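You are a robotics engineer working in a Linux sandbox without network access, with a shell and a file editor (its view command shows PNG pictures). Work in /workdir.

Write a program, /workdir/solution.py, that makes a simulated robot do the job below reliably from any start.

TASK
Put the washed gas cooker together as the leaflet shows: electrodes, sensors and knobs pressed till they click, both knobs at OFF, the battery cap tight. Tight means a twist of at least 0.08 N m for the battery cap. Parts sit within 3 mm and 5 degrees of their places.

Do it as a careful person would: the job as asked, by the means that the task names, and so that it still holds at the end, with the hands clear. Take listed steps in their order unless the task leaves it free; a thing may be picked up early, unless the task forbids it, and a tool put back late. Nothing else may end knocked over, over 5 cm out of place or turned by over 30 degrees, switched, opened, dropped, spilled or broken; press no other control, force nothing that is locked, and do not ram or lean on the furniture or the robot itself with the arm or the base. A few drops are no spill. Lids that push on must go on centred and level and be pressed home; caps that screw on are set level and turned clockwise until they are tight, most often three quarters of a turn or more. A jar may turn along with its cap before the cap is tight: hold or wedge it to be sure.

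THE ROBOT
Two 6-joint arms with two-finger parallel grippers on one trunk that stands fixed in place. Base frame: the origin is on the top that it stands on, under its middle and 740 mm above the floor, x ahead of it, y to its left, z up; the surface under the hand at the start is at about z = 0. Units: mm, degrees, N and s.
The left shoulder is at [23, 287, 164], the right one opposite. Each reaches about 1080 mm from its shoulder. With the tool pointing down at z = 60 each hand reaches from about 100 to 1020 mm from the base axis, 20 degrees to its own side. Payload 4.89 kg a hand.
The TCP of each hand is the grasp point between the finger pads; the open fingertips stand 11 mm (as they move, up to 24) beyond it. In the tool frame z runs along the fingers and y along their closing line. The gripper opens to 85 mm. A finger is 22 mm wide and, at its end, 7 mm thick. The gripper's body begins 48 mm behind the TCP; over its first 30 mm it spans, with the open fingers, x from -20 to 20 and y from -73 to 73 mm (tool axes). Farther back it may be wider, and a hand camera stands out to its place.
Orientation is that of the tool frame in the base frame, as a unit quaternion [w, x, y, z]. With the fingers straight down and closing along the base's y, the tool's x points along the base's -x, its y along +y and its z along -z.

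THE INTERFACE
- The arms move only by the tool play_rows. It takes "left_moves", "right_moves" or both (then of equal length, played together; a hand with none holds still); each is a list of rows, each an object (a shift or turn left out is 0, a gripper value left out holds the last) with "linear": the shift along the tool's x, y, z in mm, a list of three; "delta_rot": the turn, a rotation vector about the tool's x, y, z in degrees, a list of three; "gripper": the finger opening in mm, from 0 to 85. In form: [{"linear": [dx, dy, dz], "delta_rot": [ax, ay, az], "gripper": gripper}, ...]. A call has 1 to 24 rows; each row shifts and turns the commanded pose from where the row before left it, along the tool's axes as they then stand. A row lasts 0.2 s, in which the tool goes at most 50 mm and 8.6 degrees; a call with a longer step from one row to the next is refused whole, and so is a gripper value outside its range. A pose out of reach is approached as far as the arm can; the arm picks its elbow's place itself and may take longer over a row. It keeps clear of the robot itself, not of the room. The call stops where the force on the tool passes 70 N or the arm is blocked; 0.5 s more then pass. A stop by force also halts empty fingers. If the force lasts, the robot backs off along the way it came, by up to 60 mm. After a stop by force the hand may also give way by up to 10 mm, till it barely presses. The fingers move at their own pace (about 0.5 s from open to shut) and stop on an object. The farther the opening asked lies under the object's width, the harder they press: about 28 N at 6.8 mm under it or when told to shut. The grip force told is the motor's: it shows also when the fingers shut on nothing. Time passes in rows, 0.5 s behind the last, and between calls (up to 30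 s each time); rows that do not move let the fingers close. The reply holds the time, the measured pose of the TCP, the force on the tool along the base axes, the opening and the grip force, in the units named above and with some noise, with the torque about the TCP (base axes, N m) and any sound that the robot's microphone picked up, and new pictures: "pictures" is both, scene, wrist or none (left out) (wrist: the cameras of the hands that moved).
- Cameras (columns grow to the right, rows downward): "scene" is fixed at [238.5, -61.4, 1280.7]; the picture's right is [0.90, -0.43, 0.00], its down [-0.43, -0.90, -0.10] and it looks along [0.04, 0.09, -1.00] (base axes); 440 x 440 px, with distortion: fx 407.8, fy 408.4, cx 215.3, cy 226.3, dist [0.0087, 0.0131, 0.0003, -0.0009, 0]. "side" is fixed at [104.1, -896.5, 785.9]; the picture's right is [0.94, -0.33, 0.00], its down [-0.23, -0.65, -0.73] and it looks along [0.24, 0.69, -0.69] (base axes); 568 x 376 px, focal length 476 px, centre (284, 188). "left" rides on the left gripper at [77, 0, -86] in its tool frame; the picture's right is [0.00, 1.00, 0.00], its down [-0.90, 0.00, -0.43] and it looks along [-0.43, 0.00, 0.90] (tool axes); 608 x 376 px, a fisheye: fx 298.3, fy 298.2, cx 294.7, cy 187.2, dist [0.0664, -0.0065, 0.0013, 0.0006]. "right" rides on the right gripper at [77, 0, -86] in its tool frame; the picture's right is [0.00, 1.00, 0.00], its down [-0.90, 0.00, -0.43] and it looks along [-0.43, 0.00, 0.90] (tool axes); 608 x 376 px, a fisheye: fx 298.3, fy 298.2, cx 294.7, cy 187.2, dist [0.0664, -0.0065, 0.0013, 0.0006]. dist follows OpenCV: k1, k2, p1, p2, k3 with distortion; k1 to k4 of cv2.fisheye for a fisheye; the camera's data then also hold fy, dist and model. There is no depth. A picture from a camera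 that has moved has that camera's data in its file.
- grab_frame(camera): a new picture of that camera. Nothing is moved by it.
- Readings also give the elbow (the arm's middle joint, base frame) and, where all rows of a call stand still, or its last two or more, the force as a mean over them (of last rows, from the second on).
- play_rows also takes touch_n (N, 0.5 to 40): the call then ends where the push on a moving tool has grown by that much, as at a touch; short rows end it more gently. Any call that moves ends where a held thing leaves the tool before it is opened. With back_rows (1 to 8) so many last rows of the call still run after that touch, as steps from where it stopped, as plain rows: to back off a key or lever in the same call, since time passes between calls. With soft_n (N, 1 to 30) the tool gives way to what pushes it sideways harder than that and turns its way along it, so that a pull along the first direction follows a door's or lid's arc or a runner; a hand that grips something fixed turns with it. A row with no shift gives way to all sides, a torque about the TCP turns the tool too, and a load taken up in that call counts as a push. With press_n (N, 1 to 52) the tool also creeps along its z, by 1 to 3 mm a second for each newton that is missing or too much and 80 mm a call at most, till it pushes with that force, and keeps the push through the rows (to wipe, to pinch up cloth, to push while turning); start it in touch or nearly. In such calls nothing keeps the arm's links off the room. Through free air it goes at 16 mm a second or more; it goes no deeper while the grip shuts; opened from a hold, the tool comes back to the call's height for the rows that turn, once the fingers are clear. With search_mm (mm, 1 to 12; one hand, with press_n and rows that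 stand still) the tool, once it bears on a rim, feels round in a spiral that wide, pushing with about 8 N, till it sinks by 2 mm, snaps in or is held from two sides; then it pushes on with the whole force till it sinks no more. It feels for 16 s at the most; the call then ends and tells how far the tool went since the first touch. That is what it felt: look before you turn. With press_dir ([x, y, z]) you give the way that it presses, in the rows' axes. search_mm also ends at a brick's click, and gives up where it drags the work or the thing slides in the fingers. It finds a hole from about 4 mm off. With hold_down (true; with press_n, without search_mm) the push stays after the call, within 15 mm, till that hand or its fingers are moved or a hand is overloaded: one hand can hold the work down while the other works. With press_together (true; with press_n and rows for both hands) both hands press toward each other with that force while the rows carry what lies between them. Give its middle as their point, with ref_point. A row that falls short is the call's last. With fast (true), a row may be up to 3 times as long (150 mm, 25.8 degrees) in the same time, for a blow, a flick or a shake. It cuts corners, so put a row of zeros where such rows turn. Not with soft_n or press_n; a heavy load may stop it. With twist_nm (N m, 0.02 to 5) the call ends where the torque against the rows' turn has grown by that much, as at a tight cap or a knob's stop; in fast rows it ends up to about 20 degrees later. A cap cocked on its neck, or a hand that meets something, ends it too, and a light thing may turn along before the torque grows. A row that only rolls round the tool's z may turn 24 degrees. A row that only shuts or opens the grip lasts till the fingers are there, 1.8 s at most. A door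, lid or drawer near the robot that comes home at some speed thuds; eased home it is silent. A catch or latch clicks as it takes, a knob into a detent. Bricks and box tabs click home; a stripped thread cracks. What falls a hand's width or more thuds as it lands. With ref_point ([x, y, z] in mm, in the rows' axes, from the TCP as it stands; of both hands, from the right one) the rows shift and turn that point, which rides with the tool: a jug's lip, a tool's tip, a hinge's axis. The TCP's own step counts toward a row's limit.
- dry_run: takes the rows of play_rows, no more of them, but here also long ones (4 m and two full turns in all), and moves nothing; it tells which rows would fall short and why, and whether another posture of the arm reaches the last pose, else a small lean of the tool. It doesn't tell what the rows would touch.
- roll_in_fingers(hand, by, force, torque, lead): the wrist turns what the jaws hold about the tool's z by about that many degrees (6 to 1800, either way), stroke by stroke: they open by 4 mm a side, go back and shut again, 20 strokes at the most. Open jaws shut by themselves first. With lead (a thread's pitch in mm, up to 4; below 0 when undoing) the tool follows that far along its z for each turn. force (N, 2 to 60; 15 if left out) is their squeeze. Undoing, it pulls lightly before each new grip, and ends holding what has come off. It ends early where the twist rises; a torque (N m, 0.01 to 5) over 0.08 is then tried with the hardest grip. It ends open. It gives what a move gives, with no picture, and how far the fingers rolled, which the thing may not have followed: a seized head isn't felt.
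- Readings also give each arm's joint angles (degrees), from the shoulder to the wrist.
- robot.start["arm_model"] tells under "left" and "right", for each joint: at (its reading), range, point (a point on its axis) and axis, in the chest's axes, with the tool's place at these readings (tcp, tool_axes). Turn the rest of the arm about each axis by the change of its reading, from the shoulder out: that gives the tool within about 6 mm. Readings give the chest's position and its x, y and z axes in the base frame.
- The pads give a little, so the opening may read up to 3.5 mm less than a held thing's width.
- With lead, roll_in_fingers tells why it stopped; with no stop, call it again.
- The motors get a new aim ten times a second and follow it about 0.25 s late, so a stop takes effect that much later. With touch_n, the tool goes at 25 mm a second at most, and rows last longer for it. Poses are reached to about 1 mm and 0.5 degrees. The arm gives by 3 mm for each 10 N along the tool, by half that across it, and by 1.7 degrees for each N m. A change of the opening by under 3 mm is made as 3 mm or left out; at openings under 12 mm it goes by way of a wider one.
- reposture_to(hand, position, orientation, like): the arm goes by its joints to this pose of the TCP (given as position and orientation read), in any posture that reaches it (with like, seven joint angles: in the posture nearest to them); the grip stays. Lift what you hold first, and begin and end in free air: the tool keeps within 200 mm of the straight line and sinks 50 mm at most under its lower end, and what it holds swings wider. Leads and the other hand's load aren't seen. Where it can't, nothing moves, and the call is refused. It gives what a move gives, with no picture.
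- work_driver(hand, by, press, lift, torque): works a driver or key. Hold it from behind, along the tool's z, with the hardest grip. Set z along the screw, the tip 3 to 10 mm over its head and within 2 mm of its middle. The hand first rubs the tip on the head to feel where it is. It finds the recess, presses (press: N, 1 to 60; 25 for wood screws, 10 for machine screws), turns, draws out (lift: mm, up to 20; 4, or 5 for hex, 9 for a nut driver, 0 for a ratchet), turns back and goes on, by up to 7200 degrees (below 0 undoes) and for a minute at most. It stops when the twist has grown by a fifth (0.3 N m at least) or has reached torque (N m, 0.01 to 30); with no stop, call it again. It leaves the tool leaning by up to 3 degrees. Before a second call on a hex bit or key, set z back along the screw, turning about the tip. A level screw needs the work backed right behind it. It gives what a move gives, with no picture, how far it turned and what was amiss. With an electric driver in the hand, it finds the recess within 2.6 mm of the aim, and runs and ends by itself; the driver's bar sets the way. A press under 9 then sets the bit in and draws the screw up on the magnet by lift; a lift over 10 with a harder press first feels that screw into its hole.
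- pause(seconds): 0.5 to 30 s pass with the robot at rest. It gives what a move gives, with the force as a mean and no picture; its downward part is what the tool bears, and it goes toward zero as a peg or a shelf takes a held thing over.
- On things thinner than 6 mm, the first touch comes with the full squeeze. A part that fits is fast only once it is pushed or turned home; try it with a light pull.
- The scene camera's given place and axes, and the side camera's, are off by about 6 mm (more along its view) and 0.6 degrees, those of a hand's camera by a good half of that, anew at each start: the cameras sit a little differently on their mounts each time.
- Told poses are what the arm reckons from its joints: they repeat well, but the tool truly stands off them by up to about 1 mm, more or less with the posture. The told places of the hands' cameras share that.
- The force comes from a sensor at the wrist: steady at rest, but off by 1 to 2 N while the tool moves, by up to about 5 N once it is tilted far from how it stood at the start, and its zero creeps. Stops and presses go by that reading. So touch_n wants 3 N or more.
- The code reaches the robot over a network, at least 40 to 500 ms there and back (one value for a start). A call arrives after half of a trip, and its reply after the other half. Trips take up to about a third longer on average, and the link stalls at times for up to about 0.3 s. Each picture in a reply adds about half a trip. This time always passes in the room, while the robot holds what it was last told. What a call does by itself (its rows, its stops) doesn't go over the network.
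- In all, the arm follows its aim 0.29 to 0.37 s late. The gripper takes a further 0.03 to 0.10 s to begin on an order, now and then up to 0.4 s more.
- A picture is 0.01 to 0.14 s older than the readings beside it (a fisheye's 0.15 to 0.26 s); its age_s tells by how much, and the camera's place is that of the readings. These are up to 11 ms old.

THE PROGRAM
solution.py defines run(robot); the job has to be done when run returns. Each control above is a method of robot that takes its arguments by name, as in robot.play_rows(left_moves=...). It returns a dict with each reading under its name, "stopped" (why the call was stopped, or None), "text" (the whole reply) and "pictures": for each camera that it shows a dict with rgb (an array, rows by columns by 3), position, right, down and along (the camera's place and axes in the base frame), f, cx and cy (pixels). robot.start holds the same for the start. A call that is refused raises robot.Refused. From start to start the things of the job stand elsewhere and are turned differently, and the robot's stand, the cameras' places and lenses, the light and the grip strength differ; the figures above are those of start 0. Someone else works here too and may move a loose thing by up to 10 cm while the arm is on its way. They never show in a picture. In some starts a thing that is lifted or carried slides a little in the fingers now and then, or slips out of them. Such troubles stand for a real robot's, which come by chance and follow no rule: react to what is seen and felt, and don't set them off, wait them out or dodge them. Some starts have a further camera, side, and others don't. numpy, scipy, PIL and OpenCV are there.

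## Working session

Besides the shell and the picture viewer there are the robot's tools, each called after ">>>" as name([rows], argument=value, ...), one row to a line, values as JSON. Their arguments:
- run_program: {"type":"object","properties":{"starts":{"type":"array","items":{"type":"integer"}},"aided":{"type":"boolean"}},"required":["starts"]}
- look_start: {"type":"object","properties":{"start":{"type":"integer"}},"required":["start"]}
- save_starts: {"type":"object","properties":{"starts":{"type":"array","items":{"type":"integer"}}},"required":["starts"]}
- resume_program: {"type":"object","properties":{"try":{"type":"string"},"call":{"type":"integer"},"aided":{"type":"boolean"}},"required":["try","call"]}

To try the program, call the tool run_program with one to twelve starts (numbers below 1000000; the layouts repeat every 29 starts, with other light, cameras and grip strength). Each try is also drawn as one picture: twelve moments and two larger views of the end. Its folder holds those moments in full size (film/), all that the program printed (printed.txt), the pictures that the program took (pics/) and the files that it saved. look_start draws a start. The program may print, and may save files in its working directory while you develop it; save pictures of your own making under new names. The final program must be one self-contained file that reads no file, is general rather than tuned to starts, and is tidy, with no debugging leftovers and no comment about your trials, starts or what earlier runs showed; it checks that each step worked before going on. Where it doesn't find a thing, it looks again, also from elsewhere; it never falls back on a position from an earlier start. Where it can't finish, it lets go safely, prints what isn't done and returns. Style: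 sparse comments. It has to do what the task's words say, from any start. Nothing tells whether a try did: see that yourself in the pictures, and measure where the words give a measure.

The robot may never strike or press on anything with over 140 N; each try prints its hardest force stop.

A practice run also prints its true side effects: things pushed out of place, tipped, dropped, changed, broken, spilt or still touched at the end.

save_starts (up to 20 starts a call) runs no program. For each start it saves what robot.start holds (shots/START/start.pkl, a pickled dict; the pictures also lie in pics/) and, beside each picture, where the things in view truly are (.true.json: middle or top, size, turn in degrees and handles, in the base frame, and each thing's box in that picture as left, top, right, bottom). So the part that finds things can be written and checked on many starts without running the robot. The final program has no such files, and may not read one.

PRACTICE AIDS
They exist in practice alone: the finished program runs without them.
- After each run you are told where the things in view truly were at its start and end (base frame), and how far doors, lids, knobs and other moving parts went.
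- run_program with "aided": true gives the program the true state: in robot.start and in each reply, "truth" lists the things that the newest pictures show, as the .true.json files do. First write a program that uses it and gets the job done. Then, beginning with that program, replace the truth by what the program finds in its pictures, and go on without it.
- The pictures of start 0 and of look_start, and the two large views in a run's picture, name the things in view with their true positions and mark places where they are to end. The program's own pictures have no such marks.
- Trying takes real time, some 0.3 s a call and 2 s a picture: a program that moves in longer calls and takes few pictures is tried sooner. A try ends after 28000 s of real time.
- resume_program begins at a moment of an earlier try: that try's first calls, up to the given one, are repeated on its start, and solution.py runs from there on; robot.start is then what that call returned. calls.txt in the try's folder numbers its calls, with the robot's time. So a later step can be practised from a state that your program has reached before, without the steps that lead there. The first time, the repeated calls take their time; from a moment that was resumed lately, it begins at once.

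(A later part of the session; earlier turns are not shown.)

```bash
cd /workdir && cat src/e_find.py src/f_hand.py src/g_bench.py
```

```text
# ---------------------------------------------------------------- finding things

class Chart:
    """A patch of the table as a grid: rows along x, columns along y."""

    def __init__(self, low, high, pitch):
        self.pitch = pitch
        self.xy = np.stack(np.meshgrid(*(np.arange(a, b, pitch) for a, b in zip(low, high)), indexing='ij'), -1)

    def points(self, z):
        return np.dstack([self.xy, np.full(self.xy.shape[:2], z)])

    def picture(self, view, z, window=np.s_[:, :]):
        """What a view shows on a level plane, and where it is not hidden."""
        uv = view.project(self.points(z)[window])
        return sample(view.rgb, uv), cv2.erode(sample(view.free, uv), np.ones((5, 5), np.uint8))

    def stamp(self, points, values, size):
        """A correlation kernel that holds the values at the points."""
        half = int(size / self.pitch) + 2
        kernel = np.zeros((2 * half + 1, 2 * half + 1), np.float32)
        np.add.at(kernel, tuple((points[:, :2] / self.pitch + half).round().astype(int).T), values)
        return kernel


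def correlate(image, kernel):
    return cv2.filter2D(image.astype(np.float32), -1, kernel, borderType=cv2.BORDER_CONSTANT)


def slopes(image, blur):
    image = cv2.GaussianBlur(image, (0, 0), blur)
    return np.stack([cv2.Sobel(image, cv2.CV_32F, 0, 1), cv2.Sobel(image, cv2.CV_32F, 1, 0)]) / 8


def find_cooker(views, low, high, pitch):
    """Seeks the pale plate with its two burner discs; gives its pose and how well it matches."""
    chart = Chart(np.array(low) - 230, np.array(high) + 230, pitch)
    outline = np.vstack([segment(a, b, 3) for a, b in zip(PLATE, np.roll(PLATE, -1, 0))])
    rims = np.vstack([circle(b.disc.radius, 0, b.centre[:2]) for b in BURNERS])
    inward, warmer, seen = 0, 0, 0
    for view in views:
        rgb, free = chart.picture(view, PLATE_HEIGHT)
        pale, warm = slopes(np.log(rgb[..., 2] + 10), 1.2), slopes(hue_of(rgb).sum(-1), 1.2)
        inward, warmer = (total + free * g / (norm(g, 0) + soft)
                          for total, g, soft in ((inward, pale, 0.03), (warmer, warm, 0.015)))
        seen = seen + free
    inward, warmer = (total / np.maximum(seen, 1) ** 0.5 for total in (inward, warmer))
    best, edge = (-1, None), int(230 / pitch)
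    for yaw in np.arange(-16, 16.1, 2):
        score = 0
        for field, edges, sign in ((inward, outline, 1), (warmer, outline, -1), (warmer, rims, -1)):
            edges = moved(turn(Z, yaw), edges)
            normals = sign * np.cross(Z, edges[:, 3:]) / len(edges) / 3
            score = score + sum(correlate(field[i], chart.stamp(edges, normals[:, i], 250)) for i in (0, 1))
        score = score[edge:-edge, edge:-edge]
        if score.max() > best[0]:
            spot = chart.xy[edge:-edge, edge:-edge].reshape(-1, 2)[score.argmax()]
            best = score.max(), upright(*spot, PLATE_HEIGHT, yaw)
    return best[::-1]


def sharpness(eye, points):
    return np.interp(norm(points - eye), (120, 330, 440), (3, 1, 0))


class Search:
    """Seeks parts in a patch of the table, in several views at once."""

    def __init__(self, views, low, high):
        self.views = views
        self.charts = {pitch: Chart(low, high, pitch) for pitch in (1, 2)}
        self.fields = {}

    def field(self, z, pitch):
        """Edge directions on a level plane, as cosine and sine of the doubled angle; off-plane edges fade."""
        if (z, pitch) not in self.fields:
            chart = self.charts[pitch]
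            total = np.zeros((3, *chart.xy.shape[:2]), np.float32)
            for view in self.views:
                first, last = ((view.eye[:2] + d - chart.xy[0, 0]) // pitch for d in (-310, 310))
                window = tuple(slice(int(max(a, 0)), int(max(b, 0))) for a, b in zip(first, last))
                if chart.xy[window].size:
                    rgb, free = chart.picture(view, z, window)
                    tones = np.dstack([np.log(rgb.mean(-1) + 10), hue_of(rgb) * np.float32(2)])
                    a, b = slopes(tones, 0.8)
                    strength = (a * a + b * b).sum(-1) + 0.05 ** 2
                    weight = free * sharpness(view.eye, chart.points(z)[window])
                    total[:, *window] += weight * np.stack([(a * a - b * b).sum(-1), (2 * a * b).sum(-1), strength]) / strength
            self.fields[z, pitch] = total[:2] / (total[2] + 0.15)
        return self.fields[z, pitch]

    def candidates(self, kind, restings, allowed, count):
        """The poses at which the outline of a part, resting in one of the given ways, matches best."""
        pitch = 1 if kind.shape.radius < 10 else 2
        chart, scores = self.charts[pitch], []
        for T in restings:
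            edges = moved(T, kind.outline(apply(inverse(T), 1e4 * Z)))
            a, b = edges[:, 3], edges[:, 4]
            levels = PLANES[np.abs(edges[:, 2:3] - PLANES).argmin(1)]
            score = 0
            for z in set(levels):
                for field, values in zip(self.field(z, pitch), (b * b - a * a, -2 * a * b)):
                    kernel = chart.stamp(edges, values * (levels == z), np.abs(edges[:, :2]).max())
                    score = score + correlate(field, kernel)
            scores.append(score / (a * a + b * b).sum())
        best, which, poses = np.max(scores, 0) * allowed(chart.xy), np.argmax(scores, 0), []
        for _ in range(count):
            i = np.unravel_index(best.argmax(), best.shape)
            poses.append(shift(*chart.xy[i]) @ restings[which[i]])
            cv2.circle(best, (int(i[1]), int(i[0])), 12 // pitch, 0, -1)
        return poses


def tone_of(view, points):
    points = points[view.shows(points)]
    if len(points) < 4:
        return np.full(3, np.nan)
    rgb = sample(view.rgb, view.project(points))
    return np.median(np.column_stack([hue_of(rgb), np.log(rgb.mean(1) + 10)]), 0)


def colour_match(kind, T, view):
    """How well a part's colours, taken against the wood round it, suit its kind."""
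    middle = apply(T, Z * kind.shape.height / 2)
    ground = tone_of(view, circle(max(kind.shape.radius, 12) + 10, 0, middle[:2], 32)[:, :3])
    misfits = [(tone_of(view, apply(T, points)) - ground - COLOURS[colour][0]) / COLOURS[colour][1]
               for colour, points in kind.patches(apply(inverse(T), view.eye))]
    return np.nan_to_num(np.exp(-0.75 * np.mean(np.square(misfits))))


def stem_contrast(view, T):
    """How much the end of a lying pin's stem stands out. Its other end is shorter, and would leave this spot bare."""
    spots = np.array([[(0, y, z) for y in np.arange(-6, 6.1, 0.75)] for z in (0.8, 1.6, 2.4, 3.2)])
    rgb = sample(view.rgb, view.project(apply(T, spots))).mean(0)
    tones = np.column_stack([3 * hue_of(rgb), np.log(rgb.mean(1) + 10)])
    return norm(tones - np.linspace(tones[:3].mean(0), tones[-3:].mean(0), len(tones)))[6:11].mean()


def judge(thing, views, spans=(4, 3, 2, 1.5)):
    """Fits a resting part to the best views of it; gives the pose and a score, or no score if none shows it."""
    kind, T = thing.kind, thing.pose
    probes = apply(T, kind.hull())
    worth = [sharpness(v.eye, thing.middle) * max(v.shows(probes).mean() - 0.4, 0) for v in views]
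    views = [views[i] for i in np.argsort(worth)[:-4:-1] if worth[i] > 0.3 * max(worth)]
    if not views:
        return T, None
    middle, results = shift(*thing.middle), []
    for start in [T, T @ kind.reversal] if thing.lying else [T]:
        def pose_of(x):
            return middle @ upright(x[0], x[1], 0, x[2]) @ inverse(middle) @ start

        x, met, _ = fit(views, thing.edges, pose_of, np.zeros(3),
                        (3, 3, 8 if thing.lying or not kind.round else 0.001), spans)
        colours = [colour_match(kind, pose_of(x), view) for view in views]
        score = met * ((max(colours) + np.mean(colours)) / 2) ** 0.5
        stem = np.mean([stem_contrast(view, pose_of(x)) for view in views]) if kind in PINS else 0
        results.append((score + stem, pose_of(x), score))
    judge.last = [r[0] for r in results], met, colours  #D
    return max(results, key=lambda result: result[0])[1:]


def line_up_knob(view, T):
    """Turns a knob's pose so that its x lies along the white line; also tells how well the line was seen."""
    angles = np.arange(0, 360, 3)
    rays = compass(angles)[:, None] * np.arange(7, 16)[:, None] + 24 * Z
    light = sample(view.rgb, view.project(apply(T, rays))).mean((1, 2))
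    light = sum(weight * np.roll(light, k) for k, weight in ((-8, -1.5), (-1, 1), (0, 1), (1, 1), (8, -1.5)))
    middle = T @ turn(Z, angles[light.argmax()]) @ shift(x=9, z=24)
    sides = np.vstack([segment((-6.5, y, 0), (6.5, y, 0), 0.5) for y in (-2, 2)])
    middle, met, seen = refine([view], lambda eye: sides, middle, (0, 2, 0, 0, 0, 30), (4, 3, 2, 1.5, 1.5, 1.5))
    return T @ turn(Z, heading_of((inverse(T) @ middle)[:3, 0])), met * seen


# ---------------------------------------------------------------- driving a hand

PARKED = np.array([-22., -22, 55, 33, 90, 0])


class Hand:
    """One arm with its gripper and camera. It keeps track of the commanded pose, as rows are relative to it."""

    def __init__(self, robot, side, readings):
        self.robot, self.side, self.readings = robot, side, readings
        self.arm = Arm(robot.start['arm_model'][side], np.array(robot.start['chest position']))
        self.aim = self.first_pose = self.pose
        self.lever = -apply(inverse(View(robot.start['pictures'][side]).told), self.pose[:3, 3])
        self.mount, self.calibrated = np.zeros(6), False
        self.held = self.in_hand = self.other = None
        self.clicked = False

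    def read(self, name):
        return self.readings[f'{self.side}_{name}']

    @property
    def pose(self):
        T = frame(self.read('position'))
        T[:3, :3] = Rotation.from_quat(np.roll(self.read('orientation'), -1)).as_matrix()
        return T

    @property
    def joints(self):
        return np.delete(self.read('joint angles'), 2)

    @property
    def parked(self):
        return np.abs(self.joints - PARKED).max() < 3

    @property
    def width(self):
        return self.read('width')

    @property
    def force(self):
        return np.array(self.read('contact_force'))

    @property
    def load(self):
        points = apply(self.in_hand, self.held.kind.hull()) if self.held else np.zeros((0, 3))
        return np.column_stack([points, np.zeros(len(points))])

    @property
    def lost(self):
        """Whether the fingers have shut further than the held thing would let them."""
        return self.width < 0.5 * min(self.held.kind.thickness, 16)

    def carry(self, thing, in_hand=None):
        self.held, self.in_hand = thing, in_hand

    def balls(self, q=None):
        groups = self.arm.balls(self.joints if q is None else q, hand_balls(self.width))
        balls = np.vstack([g[0] for g in groups] + [self.arm.column])
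        return balls[balls[:, 3] > 8]

    def note(self, reply):
        self.clicked |= any(sound in reply.get('heard', '') for sound in ('snap', 'click'))
        self.readings.update({k: v for k, v in reply.items() if k.startswith(('left_', 'right_'))})
        return reply

    def play(self, poses=(), rest=0, grip=None, **options):
        """Plays rows through the poses, then rests for some rows. It ends early at a stop."""
        poses = list(poses)
        poses += [poses[-1] if poses else self.aim] * rest
        for i in range(0, len(poses), 24):
            stations = [self.aim] + poses[i:i + 24]
            steps = [inverse(A) @ B for A, B in zip(stations, stations[1:])]
            rows = [{'linear': D[:3, 3].round(4).tolist(), 'delta_rot': rotvec_of(D).round(4).tolist()} for D in steps]
            if grip is not None:
                rows[0]['gripper'] = float(np.clip(grip, 0, 85))
            given = {k: v for k, v in options.items() if k != 'pictures' or i + 24 >= len(poses)}
            reply = self.note(self.robot.play_rows(**{f'{self.side}_moves': rows}, **given))
            far, turned = gap(stations[-1], self.pose)
            if reply['stopped'] or far > 6 or turned > 4:
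                self.aim = self.pose
                break
            self.aim = stations[-1]
        return reply

    def settle(self):
        """In free air the commanded pose is where the hand is, but for a little scatter."""
        far, turned = gap(self.aim, self.pose)
        self.aim = between(self.aim, self.pose, 0.3 if far < 1.3 else 0.9, 0.2 if turned < 0.8 else 0.9)

    def grip(self, width):
        return self.play(rest=1, grip=width)

    def press(self, force, **options):
        """Presses straight down."""
        reply = self.play(rest=8, press_n=force, press_dir=(-self.aim[2, :3]).tolist(), **options)
        self.aim = self.pose
        return reply

    def straight(self, goal, step=20, **options):
        reply = self.play(line(self.aim, goal, step), **options)
        if not reply['stopped'] and gap(goal, self.pose)[0] < 6:
            self.settle()
        return reply

    def exactly(self, goal, within=0.6, step=20):
        """Goes straight to a pose in free air, and once more if the hand came to rest beside it."""
        self.straight(goal, step, rest=1)
        for _ in range(3):
            far, turned = norm((self.pose - goal)[:2, 3]), gap(goal, self.pose)[1]
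            if far < within and turned < 0.8:
                break
            self.play([shift(z=2.5) @ goal, goal], rest=1)
            self.settle()

    def follow(self, stations, goal, **options):
        """Goes along a joint-space path that ends at the pose goal, easing in and out."""
        dense = [self.arm.tool(q) for q in joint_path(stations, 0.4)[1:-1]] + [goal]
        gaps = np.array([gap(A, B) for A, B in zip([self.aim] + dense, dense)])
        used = np.cumsum(np.max(gaps / [44, 7.6], 1))
        marks = np.r_[0.4, np.linspace(1.1, used[-1] - 1.1, int(max(used[-1] - 2.2, 0) + 2)), used[-1] - 0.4]
        marks = np.sort(marks[(marks > 0) & (marks < used[-1])])
        poses = [self.aim]
        for T in [dense[i] for i in np.searchsorted(used, marks)] + [goal]:
            poses += line(poses[-1], T, 49, 8.4)
        reply = self.play(poses[1:], **options)
        far, turned = gap(goal, self.pose)
        if far < 6 and turned < 4:
            self.settle()
        return reply

    def view(self, reply=None):
        if not reply or self.side not in reply['pictures']:
            reply = self.play(rest=2, pictures='wrist')
        view = View(reply['pictures'][self.side], self.pose)
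        view.told[:3, 3] = view.tool[:3, 3] + view.told[:3, :3] @ self.lever  # so that camera and fingers agree
        view.remount(self.mount)
        view.hide_fingers(self.width)
        near, far, _ = self.arm.balls(self.joints, hand_balls(self.width))
        view.hide_balls(np.vstack([near[0], far[0, :6], self.arm.column, self.other.balls(), MAST]))
        return view


# ---------------------------------------------------------------- the table and getting about on it

class Bench:
    """What is known of the table, and the arms that move over it."""

    def __init__(self, robot):
        readings = dict(robot.start)
        self.robot = robot
        self.hands = left, right = [Hand(robot, side, readings) for side in ('left', 'right')]
        left.other, right.other = right, left
        self.cooker = None
        self.things = []
        self.seats = seats()
        self.span = [-565, 628]
        self.rng = np.random.default_rng(0)

    @property
    def loose(self):
        return [t for t in self.things if not t.seated and all(t is not hand.held for hand in self.hands)]

    @property
    def ready_hands(self):
        return [hand for hand in self.hands if hand.calibrated]

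    def missing(self):
        kinds = [RACK] + [seat.kind for seat in self.seats]
        for thing in self.things:
            kinds.remove(thing.kind)
        return kinds

    def add(self, thing):
        """The hands keep to the stretch of the table that the parts take up; beyond it are wall and clutter."""
        self.things.append(thing)
        y, reach = thing.middle[1] - self.cooker[1, 3], thing.kind.shape.radius + 12
        self.span = [min(self.span[0], y - reach), max(self.span[1], y + reach)]

    def move_cooker(self, C):
        self.cooker = C
        for seat in self.seats:
            if seat.thing:
                seat.thing.pose = C @ seat.pose

    def room(self, hand, without=None, other_parked=False, floor=0):
        C, (x, y, top) = self.cooker, self.cooker[:3, 3]
        posts = [post for shape, p in FITTINGS for post in shape.posts(apply(C, p))]
        posts += [post for t in self.things if t is not without for post in t.kind.posts(t.pose)]
        blocks = [block(C, top, (X, PLATE[0]), (Y, PLATE[0]), (-X, PLATE[2]), (-Y, PLATE[2])),
                  block(shift(x + 158, y), 290, ((-0.88, 0, 0.47), 0 * X), (Y, 235 * Y), (-Y, -235 * Y)),
                  block(shift(x + 385), 2000, (-X, 0 * X)),
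                  block(shift(y=max(y + self.span[1], 525)), 2000, (-Y, 0 * Y)),
                  block(shift(y=y + self.span[0]), 140, (Y, 0 * Y), (-X, 200 * X))]
        other = hand.other.balls(PARKED if other_parked else None)
        return Room(np.array(posts), blocks, np.vstack([other + [0, 0, 0, 22], MAST]), floor)

    def reachable(self, hand, poses):
        """The poses that an open hand can take with room to spare, and their joint angles."""
        pairs = [(T, q) for T, q in zip(poses, map(hand.arm.joints, poses)) if q is not None]
        if not pairs:
            return []
        room = self.room(hand, other_parked=True)
        clear = arm_clearance(hand.arm, np.array([q for _, q in pairs]), hand_balls(85), room)
        return list(itertools.compress(pairs, clear > 20))

    def travel(self, hand, goal, grip=None, look=False):
        """Goes to a pose by a way that keeps well above the table."""
        q, room = hand.arm.joints(goal), self.room(hand, hand.held, floor=40)
        balls = np.vstack([hand_balls(max(hand.width, grip or 0)), hand.load])
        stations = None if q is None else plan_path(
            hand.arm, hand.joints, q, lambda Q: arm_clearance(hand.arm, Q, balls, room), self.rng)
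        if stations is None:
            raise Trouble(f'the {hand.side} arm finds no way')
        reply = hand.follow(stations, goal, grip=grip, **(dict(rest=2, pictures='wrist') if look else {}))
        if not reply['stopped'] and 6 < gap(goal, hand.pose)[0] < 15:
            reply = hand.straight(goal, rest=2)
        if gap(goal, hand.pose)[0] > 8:
            raise Trouble(f'the {hand.side} arm was stopped on its way')
        return hand.view(reply) if look else None

    def park(self, hand):
        if not hand.parked:
            self.travel(hand, hand.arm.tool(PARKED))
```

```bash
cd /workdir && cat src/h_scout.py src/i_plan.py
```

```text
# ---------------------------------------------------------------- looking round

class Scout:
    """Finds the cooker and the parts with the hands' cameras."""
    FOUND, SURE = 0.3, 0.45

    def __init__(self, bench):
        self.bench = bench
        self.mistaken = []

    def get_bearings(self):
        bench, start = self.bench, self.bench.robot.start
        views = [hand.view(start) for hand in bench.hands]
        for name in {'scene', 'side'} & set(start['pictures']):
            views.append(View(start['pictures'][name]))
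            views[-1].hide_balls(np.vstack([hand.balls() for hand in bench.hands] + [MAST]))
        bench.cooker, _ = find_cooker(views, (300, -600), (620, 700), 4)
        cells, views = self.table_cells(), []
        wanted = np.ones(len(cells))
        for hand, least in zip(self.nearest_first(bench.hands, bench.cooker[:3, 3]), (18, 5)):
            bench.park(hand.other)
            self.calibrate(hand) or self.calibrate(hand, 30)
            if hand.calibrated:
                views += self.look_over(hand, cells, wanted, 225, least)
        if not bench.ready_hands:
            raise Trouble('the cooker is not to be seen')
        self.identify(views, cells)
        for thing in bench.loose:
            if thing.score < self.SURE and thing in bench.things:
                self.seek_again(thing, 50)
        if bench.missing():
            self.search()

    @staticmethod
    def nearest_first(hands, point):
        return sorted(hands, key=lambda hand: norm(hand.arm.base - point))

    def calibrate(self, hand, twist=0):
        """Looks at the cooker from three sides to learn both its place and how the camera sits on the hand."""
        bench, views = self.bench, []
        middle = bench.cooker[:3, 3]
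        toward = compass(heading_of(hand.arm.base - middle))
        for yaw in np.array([90, 0, -90]) + twist:
            poses = bench.reachable(hand, [shift(*(middle + toward * d)[:2], 225) @ facing(yaw + t)
                                           for d in range(20, 270, 60) for t in (0, 20, -20)])
            if poses:
                with suppress(Trouble):
                    views.append(bench.travel(hand, poses[0][0], 85, look=True))
        if len(views) < 3:
            return False

        def prepare(x):
            for view in views:
                view.remount(x[4:])

        C, _ = find_cooker(views, middle[:2] - 110, middle[:2] + 110, 2)
        x, met, seen = fit(views, cooker_edges, lambda x: C @ upright(*x[:4]), np.zeros(10),
                           (5, 5, 0.4, 2, 3, 3, 4, 0.4, 0.4, 0.4), (10, 8, 6, 4, 3, 2, 2, 1.5), prepare)
        print('calibrated', hand.side, np.round((C @ upright(*x[:4]))[:3, 3], 1), np.round(x[4:], 2), round(met, 2), round(seen, 2))  #D
        if met > 0.45:
            bench.move_cooker(C @ upright(*x[:4]))
            hand.mount, hand.calibrated = x[4:], True
        return met > 0.45

    def table_cells(self):
        bench = self.bench
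        cells = Chart((10, -600), (780, 601), 25).points(5).reshape(-1, 3) + bench.cooker[1, 3] * Y
        local = apply(inverse(bench.cooker), cells)
        free = (np.abs(local[:, 1]) > 220) | (local[:, 0] < -140)
        for x, y, radius in [(*hand.arm.base[:2], 85) for hand in bench.hands] + [(0, 0, 75)]:
            free &= norm(cells[:, :2] - [x, y]) > radius
        return cells[free]

    def look_over(self, hand, cells, wanted, height, least):
        """Takes pictures as long as one shows enough of the cells that are still wanted."""
        bench, views = self.bench, []
        low, high = cells.min(0) - bench.rng.uniform(0, 80, 3), cells.max(0) + 80
        options = bench.reachable(hand, [
            shift(x, y, height) @ facing(yaw) for x in np.arange(low[0], high[0], 80)
            for y in np.arange(low[1], high[1], 80) for yaw in range(0, 360, 45)])
        if not options or wanted.sum() < least:
            return views
        blank = View(bench.robot.start['pictures'][hand.side], hand.first_pose)
        blank.hide_fingers(85)
        covers = np.array([sharpness(blank.eye, spots).clip(0, 1) * blank.shows(spots) for spots in (
            apply(blank.tool @ inverse(T), cells) for T, _ in options)])
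        while True:
            gains = covers @ wanted / (1 + np.abs(np.array([q for _, q in options]) - hand.joints).max(1) / 300)
            i = gains.argmax()
            if gains[i] < least:
                return views
            covers[i] = 0
            with suppress(Trouble):
                bench.park(hand.other)
                view = bench.travel(hand, options[i][0], 85, look=True)
                views.append(view)
                wanted *= 1 - 0.9 * sharpness(view.eye, cells).clip(0, 1) * self.of_table(view).shows(cells)

    def of_table(self, view):
        return view.without(apply(self.bench.cooker, BODY))

    def search(self, near=None, radius=150):
        """Looks afresh round a point, or over the whole table."""
        cells, views = self.table_cells(), []
        if near is not None:
            cells = cells[norm(cells[:, :2] - near[:2]) < radius]
        wanted = np.ones(len(cells))
        if len(cells):
            for hand in sorted(self.bench.ready_hands, key=lambda hand: hand.parked):
                views += self.look_over(hand, cells, wanted, *((200, 5) if near is None else (170, 2)))
            self.identify(views, cells)

    def seek_again(self, thing, radius=150):
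        self.bench.things.remove(thing)
        self.search(thing.middle, radius)

    def look_down_on(self, hand, point, T):
        """A picture from right above a point, taken with the hand as near to the pose T as may be."""
        options = self.bench.reachable(hand, [
            shift(*point + compass(yaw) * 60 + height * Z) @ facing(yaw, lean) for height in (65, 100, 140)
            for yaw in range(0, 360, 20) for lean in (0, -20)])
        if not options:
            return None
        costs = [np.abs(q - hand.arm.joints(T)).max() + 2 * P[2, 3] - 500 * (P[2, 2] < -0.99) for P, q in options]
        return self.bench.travel(hand, options[np.argmin(costs)][0], look=True)

    def spot(self, thing, view):
        """Where a picture shows a lying part that may have rolled or turned a little; and how well."""
        kind, middle = thing.kind, thing.middle
        restings = [shift(z=middle[2] - kind.shape.radius) @ T for T in kind.restings()[:24]]
        poses = Search([view], middle[:2] - 60, middle[:2] + 60).candidates(
            kind, restings, lambda xy: norm(xy - middle[:2]) < 12, 1)
        return max((judge(Thing(kind, T), [view]) for T in [thing.pose] + poses), key=lambda found: found[1] or 0)

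    def vacant(self, xy):
        bench = self.bench
        local = apply(inverse(bench.cooker), np.dstack([xy, 0 * xy[..., 0]]))
        free = (np.abs(local[..., 1]) > PLATE[0, 1] + 2) | (local[..., 0] < -PLATE[0, 0] - 2)
        free &= np.abs(xy[..., 1] - bench.cooker[1, 3]) < 595
        for x, y, bore, radius, _ in [post for t in bench.loose for post in t.kind.posts(t.pose)]:
            window = np.ix_(np.abs(xy[:, 0, 0] - x) < radius, np.abs(xy[0, :, 1] - y) < radius)
            away = norm(xy[window] - [x, y])
            free[window] &= (away > radius) | (away < bore)
        return free

    def perches(self, kind, views):
        """Where a slim part may be if it is not on the table: in the rack, or lying on another part."""
        poses = []
        for host in self.bench.loose:
            if host.kind is RACK:
                holes = [(0, 0, 4)] if kind is BATTERY else [(0, y, 9) for y in RACK_HOLES]
                poses += [host.pose @ shift(*hole) for hole in holes]
            if kind is not BATTERY and not isinstance(host.kind, Rod) and host.kind.shape.bore < 30:
                corners = apply(host.pose, host.kind.hull())
                search = Search(views, corners.min(0)[:2] - 30, corners.max(0)[:2] + 30)
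                restings = [shift(z=corners[:, 2].max()) @ T for T in kind.restings()]
                poses += search.candidates(kind, restings, lambda xy: host.kind.bears(host.pose, xy), 2)
        return poses

    def identify(self, views, cells):
        """Forgets the things that have left their places, and seeks all that are missing."""
        bench, views = self.bench, [self.of_table(view) for view in views]
        low, high = cells.min(0)[:2] - 40, cells.max(0)[:2] + 40
        for thing in bench.loose:
            if norm((cells - thing.middle)[:, :2]).min() < 30 and (judge(thing, views)[1] or 1) < 0.15:
                print('  gone', thing.kind.name, np.round(thing.middle), judge(thing, views)[1])  #D
                bench.things.remove(thing)
        search = Search(views, low, high)
        self.seek([kind for kind in bench.missing() if not isinstance(kind, Rod)], views, search)
        self.seek([kind for kind in bench.missing() if kind is BATTERY], views, search)
        known = [apply(thing.pose, piece) for thing in bench.loose for piece in thing.kind.pieces()]
        self.seek([kind for kind in bench.missing() if kind in PINS], views,
                  Search([view.without(*known) for view in views], low, high))
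        print('  missing', [k.name for k in bench.missing()], len(views))  #D

    def seek(self, wanted, views, search):
        """Shares the spots where something seems to be among the wanted kinds, so that they fit best in all."""
        sites = []
        for kind in dict.fromkeys(wanted):
            for T in search.candidates(kind, kind.restings(), self.vacant, 10 if kind in PINS else 6):
                self.note_site(sites, Thing(kind, T), search.views, 0.7 if kind is BATTERY and tilt_of(T) > 45 else 1)
            for T in self.perches(kind, views) if isinstance(kind, Rod) else []:
                self.note_site(sites, Thing(kind, T), views, 0.9)
        scores = np.array([[site[kind].score if kind in site else 0 for site in sites] for kind in wanted], ndmin=2)
        for i, j in zip(*linear_sum_assignment(scores, maximize=True)):
            if scores[i, j] > 0:
                self.bench.add(sites[j][wanted[i]])
                t = self.bench.things[-1]; print('  found', t.kind.name, np.round(t.middle), round(heading_of(t.pose[:3, 2 * t.lying])), round(t.score, 2))  #D

    def note_site(self, sites, thing, views, trust):
        """A site holds, for each kind of part, the best guess at one spot."""
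        def beside(other):
            return norm((other.middle - thing.middle)[:2]) < 9 + min(t.kind.shape.radius for t in (thing, other)) / 3

        thing.pose, score = judge(thing, views)
        thing.score = trust * (score or 0) * 0.7 ** sum(t.kind is thing.kind and beside(t) for t in self.mistaken)
        if thing.score > self.FOUND and not any(beside(t) for t in self.bench.loose if isinstance(t.kind, Rod)):
            site = next((site for site in sites if any(map(beside, site.values()))), None)
            if site is None:
                sites.append({thing.kind: thing})
            elif thing.kind not in site or thing.score > site[thing.kind].score:
                site[thing.kind] = thing


# ---------------------------------------------------------------- choosing a grip

@dataclass
class Plan:
    """A hand takes a thing from the pose start to the pose end: to its seat if direct, else to a spot on the table."""
    thing: Thing
    hand: Hand
    hold: Hold
    start: np.ndarray
    end: np.ndarray
    cost: float
    direct: bool = True

    def adopt(self):
        """A round thing is planned for in turned poses; this hands the turn over to the hold."""
        twist = inverse(self.thing.pose) @ self.start
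        self.hold, self.start, self.end = self.hold.turned(twist), self.thing.pose, self.end @ inverse(twist)
        return self


class Planner:
    def __init__(self, bench):
        self.bench = bench

    def options(self, kind, holds):
        """Each hold for each hand, with a long or a short approach, and its cost; the cheapest first."""
        options = [(hold.cost + cost + 4 * (not hand.other.parked), replace(hold, back=back), hand) for hold in holds
                   for back, cost in ((kind.look_back, 0), (22, 12)) for hand in self.bench.ready_hands]
        return sorted(options, key=lambda option: option[0])

    def ease(self, hand, thing, hold, poses):
        """A cost for gripping the thing at each pose, with the ways there and back: infinite without room."""
        costs, ways = np.full(len(poses), np.inf), {}
        for i, T in enumerate(np.array(poses) @ hold.pose):
            stops = T, T @ shift(z=-18), T @ shift(z=-hold.back), shift(z=50) @ T
            way = list(itertools.takewhile(lambda q: q is not None, map(hand.arm.joints, stops)))
            if len(way) == 4 and np.ptp(way, axis=0).max() < 60:
                ways[i] = way
        if ways:
            Q, room = np.array(list(ways.values())), self.bench.room(hand, thing, other_parked=True)
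            balls = np.vstack([hand_balls(hold.width), hand_balls(hold.opening)[4:]])
            clear = arm_clearance(hand.arm, Q.reshape(-1, 6), balls, room, landing=True).reshape(-1, 4).min(1)
            roll = np.abs(Q[:, 0, 5])
            strain = roll / 70 + np.maximum(roll - 155, 0) / 2 + np.abs(Q[:, 0, 1]) / 30
            costs[list(ways)] = np.where(clear > 0.8, 40 / np.clip(clear, 0.8, 14) + strain, np.inf)
        return costs

    def direct(self, thing, goal, starts=None, start_costs=0):
        """The easiest way to take a thing, where it is or from one of the starts, to its goal. May be None."""
        kind, best = thing.kind, None
        starts = thing.turned() if starts is None else starts
        ends = [goal @ turn(Z, a) for a in kind.turns]
        for cost, hold, hand in self.options(kind, kind.holds(Thing(kind, starts[0]))):
            if best and cost + 6 > best.cost:
                break
            picks = self.ease(hand, thing, hold, starts) + start_costs
            if cost + picks.min() + 3 >= (best.cost if best else np.inf):
                continue
            places = self.ease(hand, thing, hold, ends)
            keyed = kind is KNOB and len(starts) == len(ends)
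            i, j = [np.argmin(picks + places)] * 2 if keyed else (np.argmin(picks), np.argmin(places))
            cost += picks[i] + places[j]
            if cost < (best.cost if best else np.inf):
                best = Plan(thing, hand, hold, starts[i], ends[j], cost)
        return best

    def free_spots(self, thing, near):
        """Places on the table with room round them (x, y, z, cost), the best first."""
        bench = self.bench
        grid = np.array(list(itertools.product(range(130, 700, 20), range(-520, 521, 20), [0])), float)
        grid[:, 1] += bench.cooker[1, 3]
        room = bench.room(bench.hands[0], thing, floor=-np.inf)
        room.balls = np.vstack([MAST] + [hand.arm.column + [0, 0, 0, 90] for hand in bench.hands])
        probes = np.column_stack([grid[:, :2], np.ones(len(grid)), 0 * grid[:, 0]])[:, None]
        room_left = room.clearance(probes, landing=True) - max(thing.kind.shape.radius, 17)
        costs, spots = norm(grid - near) / 60 + np.maximum(45 - room_left, 0) / 2, []
        for i in np.argsort(costs):
            if len(spots) < 18 and room_left[i] > 12 and all(norm(grid[i] - spot[:3]) > 70 for spot in spots):
                spots.append(np.r_[grid[i], costs[i]])
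        return np.array(spots)

    def landings(self, plan, spots, tilt=0):
        """The poses in which the plan's hand can set its thing down on the spots, and their costs."""
        kind = plan.thing.kind
        rests = [LYING] if plan.thing.lying else [shift()]
        if tilt:
            fingers = plan.hold.pose[:3, 2]
            rests = [turn(Y, tilt) @ turn(Z, a - heading_of(fingers)) for a in (0, 180)]
        poses = np.array([upright(*spot[:3], yaw) @ kind.laid(rest)
                          for spot in spots for rest in rests for yaw in range(0, 360, 30)])
        costs = self.ease(plan.hand, plan.thing, plan.hold.carrying, shift(z=2.5) @ poses)
        costs += np.repeat(spots[:, 3], 12 * len(rests))
        return poses[costs < np.inf], costs[costs < np.inf]

    def picks(self, thing, goal, holds, count):
        """The easiest ways to grip a thing."""
        picks, starts = [], thing.turned()
        for cost, hold, hand in self.options(thing.kind, holds):
            if len(picks) >= count and cost + 3 > picks[count - 1].cost:
                break
            costs = self.ease(hand, thing, hold, starts) + cost
            if costs.min() < np.inf:
                picks.append(Plan(thing, hand, hold, starts[costs.argmin()], goal, costs.min(), direct=False))
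                picks.sort(key=lambda plan: plan.cost)
        return picks[:count]

    def by_way_of_table(self, thing, goal):
        """A way to move a thing to a spot on the table from which it can be taken to its goal. May be None."""
        spots = self.free_spots(thing, (thing.middle + goal[:3, 3]) / 2)
        picks = self.picks(thing, goal, thing.kind.shifting_holds(thing), 5)
        for plan, some in itertools.product(picks, (spots[:6], spots[6:])):
            poses, costs = self.landings(plan, some) if len(some) else ((), ())
            onward = len(poses) and self.direct(thing, goal, poses, costs)
            if onward:
                return replace(plan, end=onward.start, cost=plan.cost + onward.cost)
        return None

    def turning_over(self, thing):
        """A way to stand an overturned thing on its edge, leaning so that it falls right way up. May be None."""
        spots = self.free_spots(thing, thing.middle)[:8]
        picks = self.picks(thing, None, thing.kind.shifting_holds(thing), 40)
        for tilt, plan in itertools.product((50, 62, 72, 90, 180) if len(spots) else (), picks):
            poses, costs = self.landings(plan, spots, tilt)
            if len(poses) and (tilt < 180 or thing.pose[2, 3] > thing.kind.shape.height + 5):
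                return replace(plan, end=poses[costs.argmin()])
        return None
```

```bash
cd /workdir && cat src/j_job.py dev/spy.py dev/ed.py dev/show.sh dev/pics.py
```

```text
# ---------------------------------------------------------------- the job

class Job:
    def __init__(self, robot):
        self.bench = Bench(robot)
        self.scout, self.planner = Scout(self.bench), Planner(self.bench)
        self.plan = None

    def assemble(self):
        self.scout.get_bearings()
        for seat in self.bench.seats:
            self.fill(seat)

    def fill(self, seat):
        for attempt in range(14):
            self.bench.robot.mark(self, seat, attempt)  #D
            try:
                self.recover()
                self.plan = self.choose(seat)
                if self.look_closely():
                    self.take()
                    if self.plan.direct:
                        return self.put(seat)
                    self.set_down()
            except (Trouble, self.bench.robot.Refused) as trouble:
                print(f'{seat.kind.name}: {trouble}')
        raise Trouble(f'the {seat.kind.name} could not be fitted')

    def leave(self):
        """Puts down what the hands hold and takes them out of the way."""
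        with suppress(Trouble, self.bench.robot.Refused):
            self.recover()
        for hand in self.bench.hands if self.bench.cooker is not None else ():
            with suppress(Trouble, self.bench.robot.Refused):
                self.bench.park(hand)

    def choose(self, seat):
        """Plans for the handiest part of the seat's kind."""
        goal = self.bench.cooker @ seat.pose
        things = [thing for thing in self.bench.loose if thing.kind is seat.kind]
        if not things:
            self.scout.search()
            raise Trouble('it had to be sought')
        plans = list(filter(None, (self.planner.direct(thing, goal) for thing in things if not thing.perched)))
        if all(plan.cost > 36 for plan in plans):
            plans += filter(None, (self.planner.by_way_of_table(thing, goal) for thing in things))
        if not plans:
            raise Trouble('there is no room to grip it')
        plan = min(plans, key=lambda plan: plan.cost + 12 * (not plan.direct)).adopt()
        print('  plan', 'direct' if plan.direct else 'shift', plan.hand.side, np.round(plan.thing.middle), round(plan.hold.cost, 1), round(plan.hold.width), np.round(rotvec_of(plan.start @ plan.hold.pose)), round(plan.cost, 1), np.round(plan.end[:3, 3]))  #D
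        return plan

    def recover(self):
        """Empties the hands after a step that failed."""
        for hand in self.bench.hands:
            thing = hand.held
            if thing and hand.lost:
                thing.pose = hand.pose @ hand.in_hand
                hand.carry(None)
                print('  LOST at', np.round(thing.middle))  #D
                self.scout.seek_again(thing)
            elif thing:
                poses, costs = self.planner.landings(self.plan, self.planner.free_spots(thing, hand.pose[:3, 3]))
                if not len(poses):
                    raise Trouble('there is no room to put it down')
                self.plan.end = poses[costs.argmin()]
                self.set_down()

    # ------------------------------------------------------------ taking a part

    def look_closely(self):
        """Measures where the part is and leaves the open hand before it; tells whether the plan still holds."""
        thing, hand, hold = self.plan.thing, self.plan.hand, self.plan.hold
        kind, back = thing.kind, hold.pose @ shift(z=-thing.kind.look_back)
        self.bench.park(hand.other)
        view = thing.lying and self.scout.look_down_on(hand, thing.middle, thing.pose @ back)
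        view = self.scout.of_table(view or self.bench.travel(hand, thing.pose @ back, hold.opening, look=True))
        if thing.lying:
            T, met = self.scout.spot(thing, view)
        else:
            T, met, _ = refine([view], thing.edges, thing.pose, (3, 3, 0, 0, 0, 10 * (kind is PAN_SUPPORT)),
                               (8, 5, 3, 2, 1.5, 1.5))
        if kind is KNOB:
            T, seen = line_up_knob(view, T)
            print('  line', round(seen, 2))  #D
            met *= seen > 0.4
        print('  look', np.round(T[:3, 3], 1), np.round(gap(T, thing.pose), 1), met and round(met, 2), np.round(judge.last[0], 2) if thing.lying else '', thing.doubted)  #D
        if (met or 0) > (0.3 if thing.lying else 0.4):
            thing.pose = T
        elif not thing.doubted:
            self.scout.seek_again(thing)
            for other in self.bench.loose:
                other.doubted |= other.kind is kind and norm(other.middle - thing.middle) < 4
            return False
        if gap(thing.pose, self.plan.start)[1] > 15 or np.isinf(self.planner.ease(hand, thing, hold, [thing.pose])[0]):
            return False
        if thing.lying:
            self.bench.travel(hand, thing.pose @ back, hold.opening)
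        return True

    def take(self):
        thing, hand, hold = self.plan.thing, self.plan.hand, self.plan.hold
        G = thing.pose @ hold.pose
        self.reach_down(G)
        hand.grip(0)
        print('  shut', np.round((inverse(G) @ hand.pose)[:3, 3], 1), hand.force, hand.width)  #D
        hand.carry(thing, shift(*-(inverse(G) @ hand.pose)[:3, 3] * [1, 0, 1]) @ inverse(hold.carrying.pose))
        for rise, step in ((8, 4), (42, 14)):
            if not hand.lost:
                hand.straight(shift(z=rise) @ hand.aim, step)
        print('  lifted', hand.force, hand.width)  #D
        if hand.lost:
            hand.grip(hold.opening)
            hand.straight(G @ shift(z=-thing.kind.look_back))
            hand.carry(None)
            self.scout.seek_again(thing)
            raise Trouble('it is not in the hand')

    def reach_down(self, G):
        thing, hand, hold = self.plan.thing, self.plan.hand, self.plan.hold
        if thing.lying:
            hand.straight(shift(z=14) @ G, 12)
            hand.play(line(hand.aim, shift(z=-4) @ G, 1.2), touch_n=3)
        else:
            hand.straight(G @ shift(z=-min(thing.kind.shape.height + 8, 30)))
            hand.play(line(hand.aim, G, 5), touch_n=5)
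        print('  at', np.round((inverse(G) @ hand.pose)[:3, 3], 1), hand.force)  #D
        if gap(G, hand.pose)[0] > 4.5:
            hand.straight(G @ shift(z=-thing.kind.look_back))
            self.scout.seek_again(thing)
            raise Trouble('the fingers met something')
        growth = fingertip(hold.width) - fingertip(hold.opening)
        if thing.lying and growth > 0.8:
            hand.play([hand.aim @ shift(z=-growth)])

    def check_hold(self, view):
        """Measures how the part sits in the fingers: it may have slid down in them."""
        hand, kind = self.plan.hand, self.plan.thing.kind
        if hand.lost:
            raise Trouble('it slipped out of the fingers')
        T = hand.pose @ hand.in_hand
        slid, met_slid, _ = refine([view], kind.edges, T, (0.5, 0.5, 4, 0, 0, 0), (10, 7, 5, 3, 2, 1.5))
        firm, met, _ = refine([view], kind.edges, T, (0.8, 0.8, 0.5, 0, 0, 2 * (kind is PAN_SUPPORT)))
        print('  in hand', np.round((inverse(hand.pose) @ firm - hand.in_hand)[:3, 3], 1), round(met, 2), 'slid', np.round((inverse(T) @ slid)[:3, 3], 1), round(met_slid, 2), hand.width)  #D
        if kind in PINS or met_slid > met + 0.1 and slid[2, 3] < T[2, 3]:
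            firm, met = slid, met_slid
        if met > 0.4:
            hand.in_hand = inverse(hand.pose) @ firm

    def set_down(self):
        hand, thing = self.plan.hand, self.plan.thing
        P = self.plan.end @ inverse(hand.in_hand)
        self.bench.travel(hand, shift(z=45) @ P)
        if hand.lost:
            raise Trouble('it slipped out of the fingers')
        hand.straight(shift(z=thing.kind.shape.radius * thing.lying + 8) @ P, 12)
        hand.play(line(hand.aim, shift(z=-3) @ P, 1.5), touch_n=3)
        print('  set down', np.round((hand.pose - P)[:3, 3], 1), hand.force, hand.width)  #D
        thing.pose, thing.doubted = self.plan.end, False
        hand.carry(None)
        hand.grip(self.plan.hold.carrying.opening)
        hand.straight(hand.aim @ shift(z=-55))

    # ------------------------------------------------------------ fitting a part

    def local_cooker(self, view):
        """The cooker's pose as this hand sees it from here."""
        bench = self.bench
        view = view.without(*[apply(t.pose, piece) for t in bench.things if t.seated for piece in t.kind.pieces()])
        C, met, seen = refine([view], cooker_edges, bench.cooker, (1, 1, 0.5, 0.05, 0.05, 0.2), (3, 2, 1.5, 1.5))
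        print('  cooker', np.round((C - bench.cooker)[:3, 3], 1), np.round(rotvec_of(inverse(bench.cooker) @ C), 2), round(met, 2), round(seen, 2))  #D
        return C

    def put(self, seat):
        bench, hand, kind, thing = self.bench, self.plan.hand, seat.kind, self.plan.thing
        place = inverse(bench.cooker) @ self.plan.end
        for _ in range(3):
            view = bench.travel(hand, shift(z=kind.entry + 22) @ self.plan.end @ inverse(hand.in_hand), look=True)
            self.check_hold(view)
            C = self.local_cooker(view.without(*[apply(hand.pose @ hand.in_hand, piece) for piece in kind.pieces()]))
            if self.lower(C @ place):
                break
            hand.straight(shift(z=kind.entry + 15) @ hand.aim, 6)
        else:
            raise Trouble('it does not go home')
        if kind is BATTERY_CAP:
            self.screw()
        thing.pose, thing.seated, seat.thing = bench.cooker @ seat.pose, True, thing
        hand.carry(None)
        hand.grip(self.plan.hold.opening)
        view = hand.view(hand.straight(hand.aim @ shift(z=-kind.look_back), rest=2, pictures='wrist'))
        C = self.local_cooker(view)
        T, met, seen = refine([view], kind.edges, C @ seat.pose, (2, 2, 2, 3, 3, 5 * (kind is PAN_SUPPORT)))
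        if kind is KNOB: T = line_up_knob(view, T)[0]  #D
        D = inverse(C @ seat.pose) @ T
        print('  seated', np.round(D[:3, 3], 1), np.round(rotvec_of(D), 1), round(met, 2), round(seen, 2))  #D

    def lower(self, goal):
        """Lowers the held part into its seat and presses it; tells whether it went home."""
        hand, kind = self.plan.hand, self.plan.thing.kind

        def short():
            return (hand.pose @ hand.in_hand)[2, 3] - goal[2, 3]

        def say(what): print('  ' + what, np.round((hand.pose @ hand.in_hand - goal)[:3, 3], 1), hand.force, hand.width, hand.clicked)  #D
        P = goal @ inverse(hand.in_hand)
        hand.exactly(shift(z=kind.entry + 4) @ P, step=10)
        hand.clicked = False
        hand.play(line(hand.aim, shift(z=-4) @ P, 2 if kind.entry < 20 else 4), touch_n=4)
        say('down')  #D
        if short() > 3 and kind in PINS:
            hand.press(kind.push, search_mm=4)
        else:
            hand.press(kind.push)
        say('pressed')  #D
        if hand.lost:
            raise Trouble('it slipped out of the fingers')
        if hand.clicked and kind.clicks:
            return True
        allowed = 8.5 if kind is BATTERY_CAP else 3
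        if short() > allowed:
            self.check_hold(hand.view())
        if short() > allowed and kind not in PINS:
            hand.press(max(kind.push, 9), search_mm=3)
            say('searched')  #D
        if not kind.clicks:
            return short() < allowed
        for _ in range(2):
            if not hand.clicked and short() < 5.5:
                self.press_again()
                say('again')  #D
        return hand.clicked

    def press_again(self):
        """Takes a new grip a little higher up and presses harder."""
        hand = self.plan.hand
        hand.grip(self.plan.hold.opening)
        hand.straight(shift(z=3) @ hand.pose)
        hand.in_hand = inverse(hand.pose) @ shift(z=-3) @ hand.pose @ hand.in_hand
        hand.grip(0)
        hand.press(33)

    def screw(self):
        hand = self.plan.hand
        for _ in range(6):
            reply = hand.note(self.bench.robot.roll_in_fingers(hand=hand.side, by=720, force=15, torque=0.18, lead=1.5))
            hand.aim = hand.pose
            print('  rolled', np.round(hand.pose[2, 3], 1), reply.get('fingers rolled'), reply['stopped'])  #D
            if reply['stopped'] and abs(reply['fingers rolled']) < 15:
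                return
        raise Trouble('it does not come tight')


def run(robot):
    robot = Spy(robot)  #D
    job = Job(robot)
    try:
        job.assemble()
    except (Trouble, robot.Refused) as trouble:
        left = [seat.kind.name for seat in job.bench.seats if not seat.thing]
        print(f'Stopped, as {trouble}. Not fitted: {", ".join(left)}.')
    job.leave()
    robot.finish(job)  #D


import pickle as _pk, time as _time, builtins as _bi, os as _os, traceback as _tb
_dbg = None
def print(*a, **k):
    global _dbg
    if _dbg is None: _dbg = open('debug.txt', 'w')
    _bi.print(*a, **k, file=_dbg, flush=True)
np.set_printoptions(suppress=True, linewidth=200)
def _state(job):
    b = job.bench
    return dict(cooker=b.cooker, span=b.span, things=[(t.kind.name, t.pose, t.score, t.seated, t.doubted) for t in b.things],
                seats=[b.things.index(s.thing) if s.thing else None for s in b.seats],
                hands=[(h.mount, h.calibrated, h.aim, h.first_pose, b.things.index(h.held) if h.held else None, h.in_hand) for h in b.hands])
class Spy:
    def __init__(s,robot):
        global _dbg
        _dbg = None
        s._r=robot;s.start=robot.start;s.Refused=robot.Refused;s.n=0;s.f=open('log.pkl','wb');s.g=open('states.pkl','wb');s.t=0
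        _pk.dump(('start',{},robot.start,''),s.f);s.tag='';s.t0=_time.time();s.retries=0
    def mark(s,job,seat,attempt):
        i=job.bench.seats.index(seat);s.tag=f'{i} {seat.kind.name}';s.retries+=attempt>0
        print('==',s.tag,attempt,'#',s.n,s.t)
        _pk.dump((s.n,s.t,i,_state(job)),s.g);s.g.flush()
    def finish(s,job):
        print('END',s.n,s.t,round(_time.time()-s.t0),round(_time.process_time()))
        _bi.print('seated',sum(bool(x.thing) for x in job.bench.seats),'retries',s.retries)
    def __getattr__(s,name):
        def call(**kw):
            s.n+=1
            r=getattr(s._r,name)(**kw)
            _pk.dump((name,kw,r,s.tag),s.f);s.f.flush();s.t=r.get('time_s',s.t);s.last=r
            extra={k:v for k,v in r.items() if not k.startswith(('left_','right_','chest','text','pictures','time','stopped','truth','head pan','every row','stops so far')) and 'joints allow' not in k}
            if r['stopped'] or extra: print('   #%d'%s.n,name,{k:v for k,v in kw.items() if 'moves' not in k},str(r['stopped'])[:110],extra or '')
            return r
        return call
def rd(h,tag=''):
    print('#%d'%h.robot.n,tag,h.side,np.round(h.pose[:3,3],1),'aim-',np.round((h.aim-h.pose)[:3,3],1),'F',h.force,'M',h.read('moment'),'w',h.width,h.read('grasp_force'))
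def sub(f,a,b,n=1):
    f='/workdir/src/'+f if '/' not in f else f
    s=open(f).read();assert a in s,(f,a);open(f,'w').write(s.replace(a,b,n))
#!/bin/bash
# show.sh run [pattern]
f=$(ls -d runs/$1 | head -1); t=$f/debug.txt; [ -f $t ] || t=$f/printed.txt
grep -v "the force on the tool changed\|^  found\|^  shut\|^  lifted" $t | sed 's/  */ /g; s/\[ /[/g; s/ \]/]/g; s/{.press_n[^}]*}//' | cut -c1-170
import sys; sys.path.insert(0,'/workdir/dev')
from load import *
run=sys.argv[1]; ns=[int(a) for a in sys.argv[3].split(',')]; mode=sys.argv[2]
L=readlog(run); ims=[]
for n in ns:
    n2=next(k for k in range(n,len(L)) if L[k][2].get('pictures'))
    for c,p in L[n2][2]['pictures'].items():
        im=cv2.rotate(bgr(p['rgb']),cv2.ROTATE_180)
        im=(255*(im/255.)**0.75).astype(np.uint8)
        if mode=='z': im=cv2.resize(im[90:300,190:440],None,fx=1.7,fy=1.7,interpolation=cv2.INTER_CUBIC)
        ims.append(label(im.copy(),f'{n2} {L[n2][3]}'))
if os.path.exists('/tmp/a.png'): os.remove('/tmp/a.png')
grid(ims,3 if mode=='z' else 2)
```

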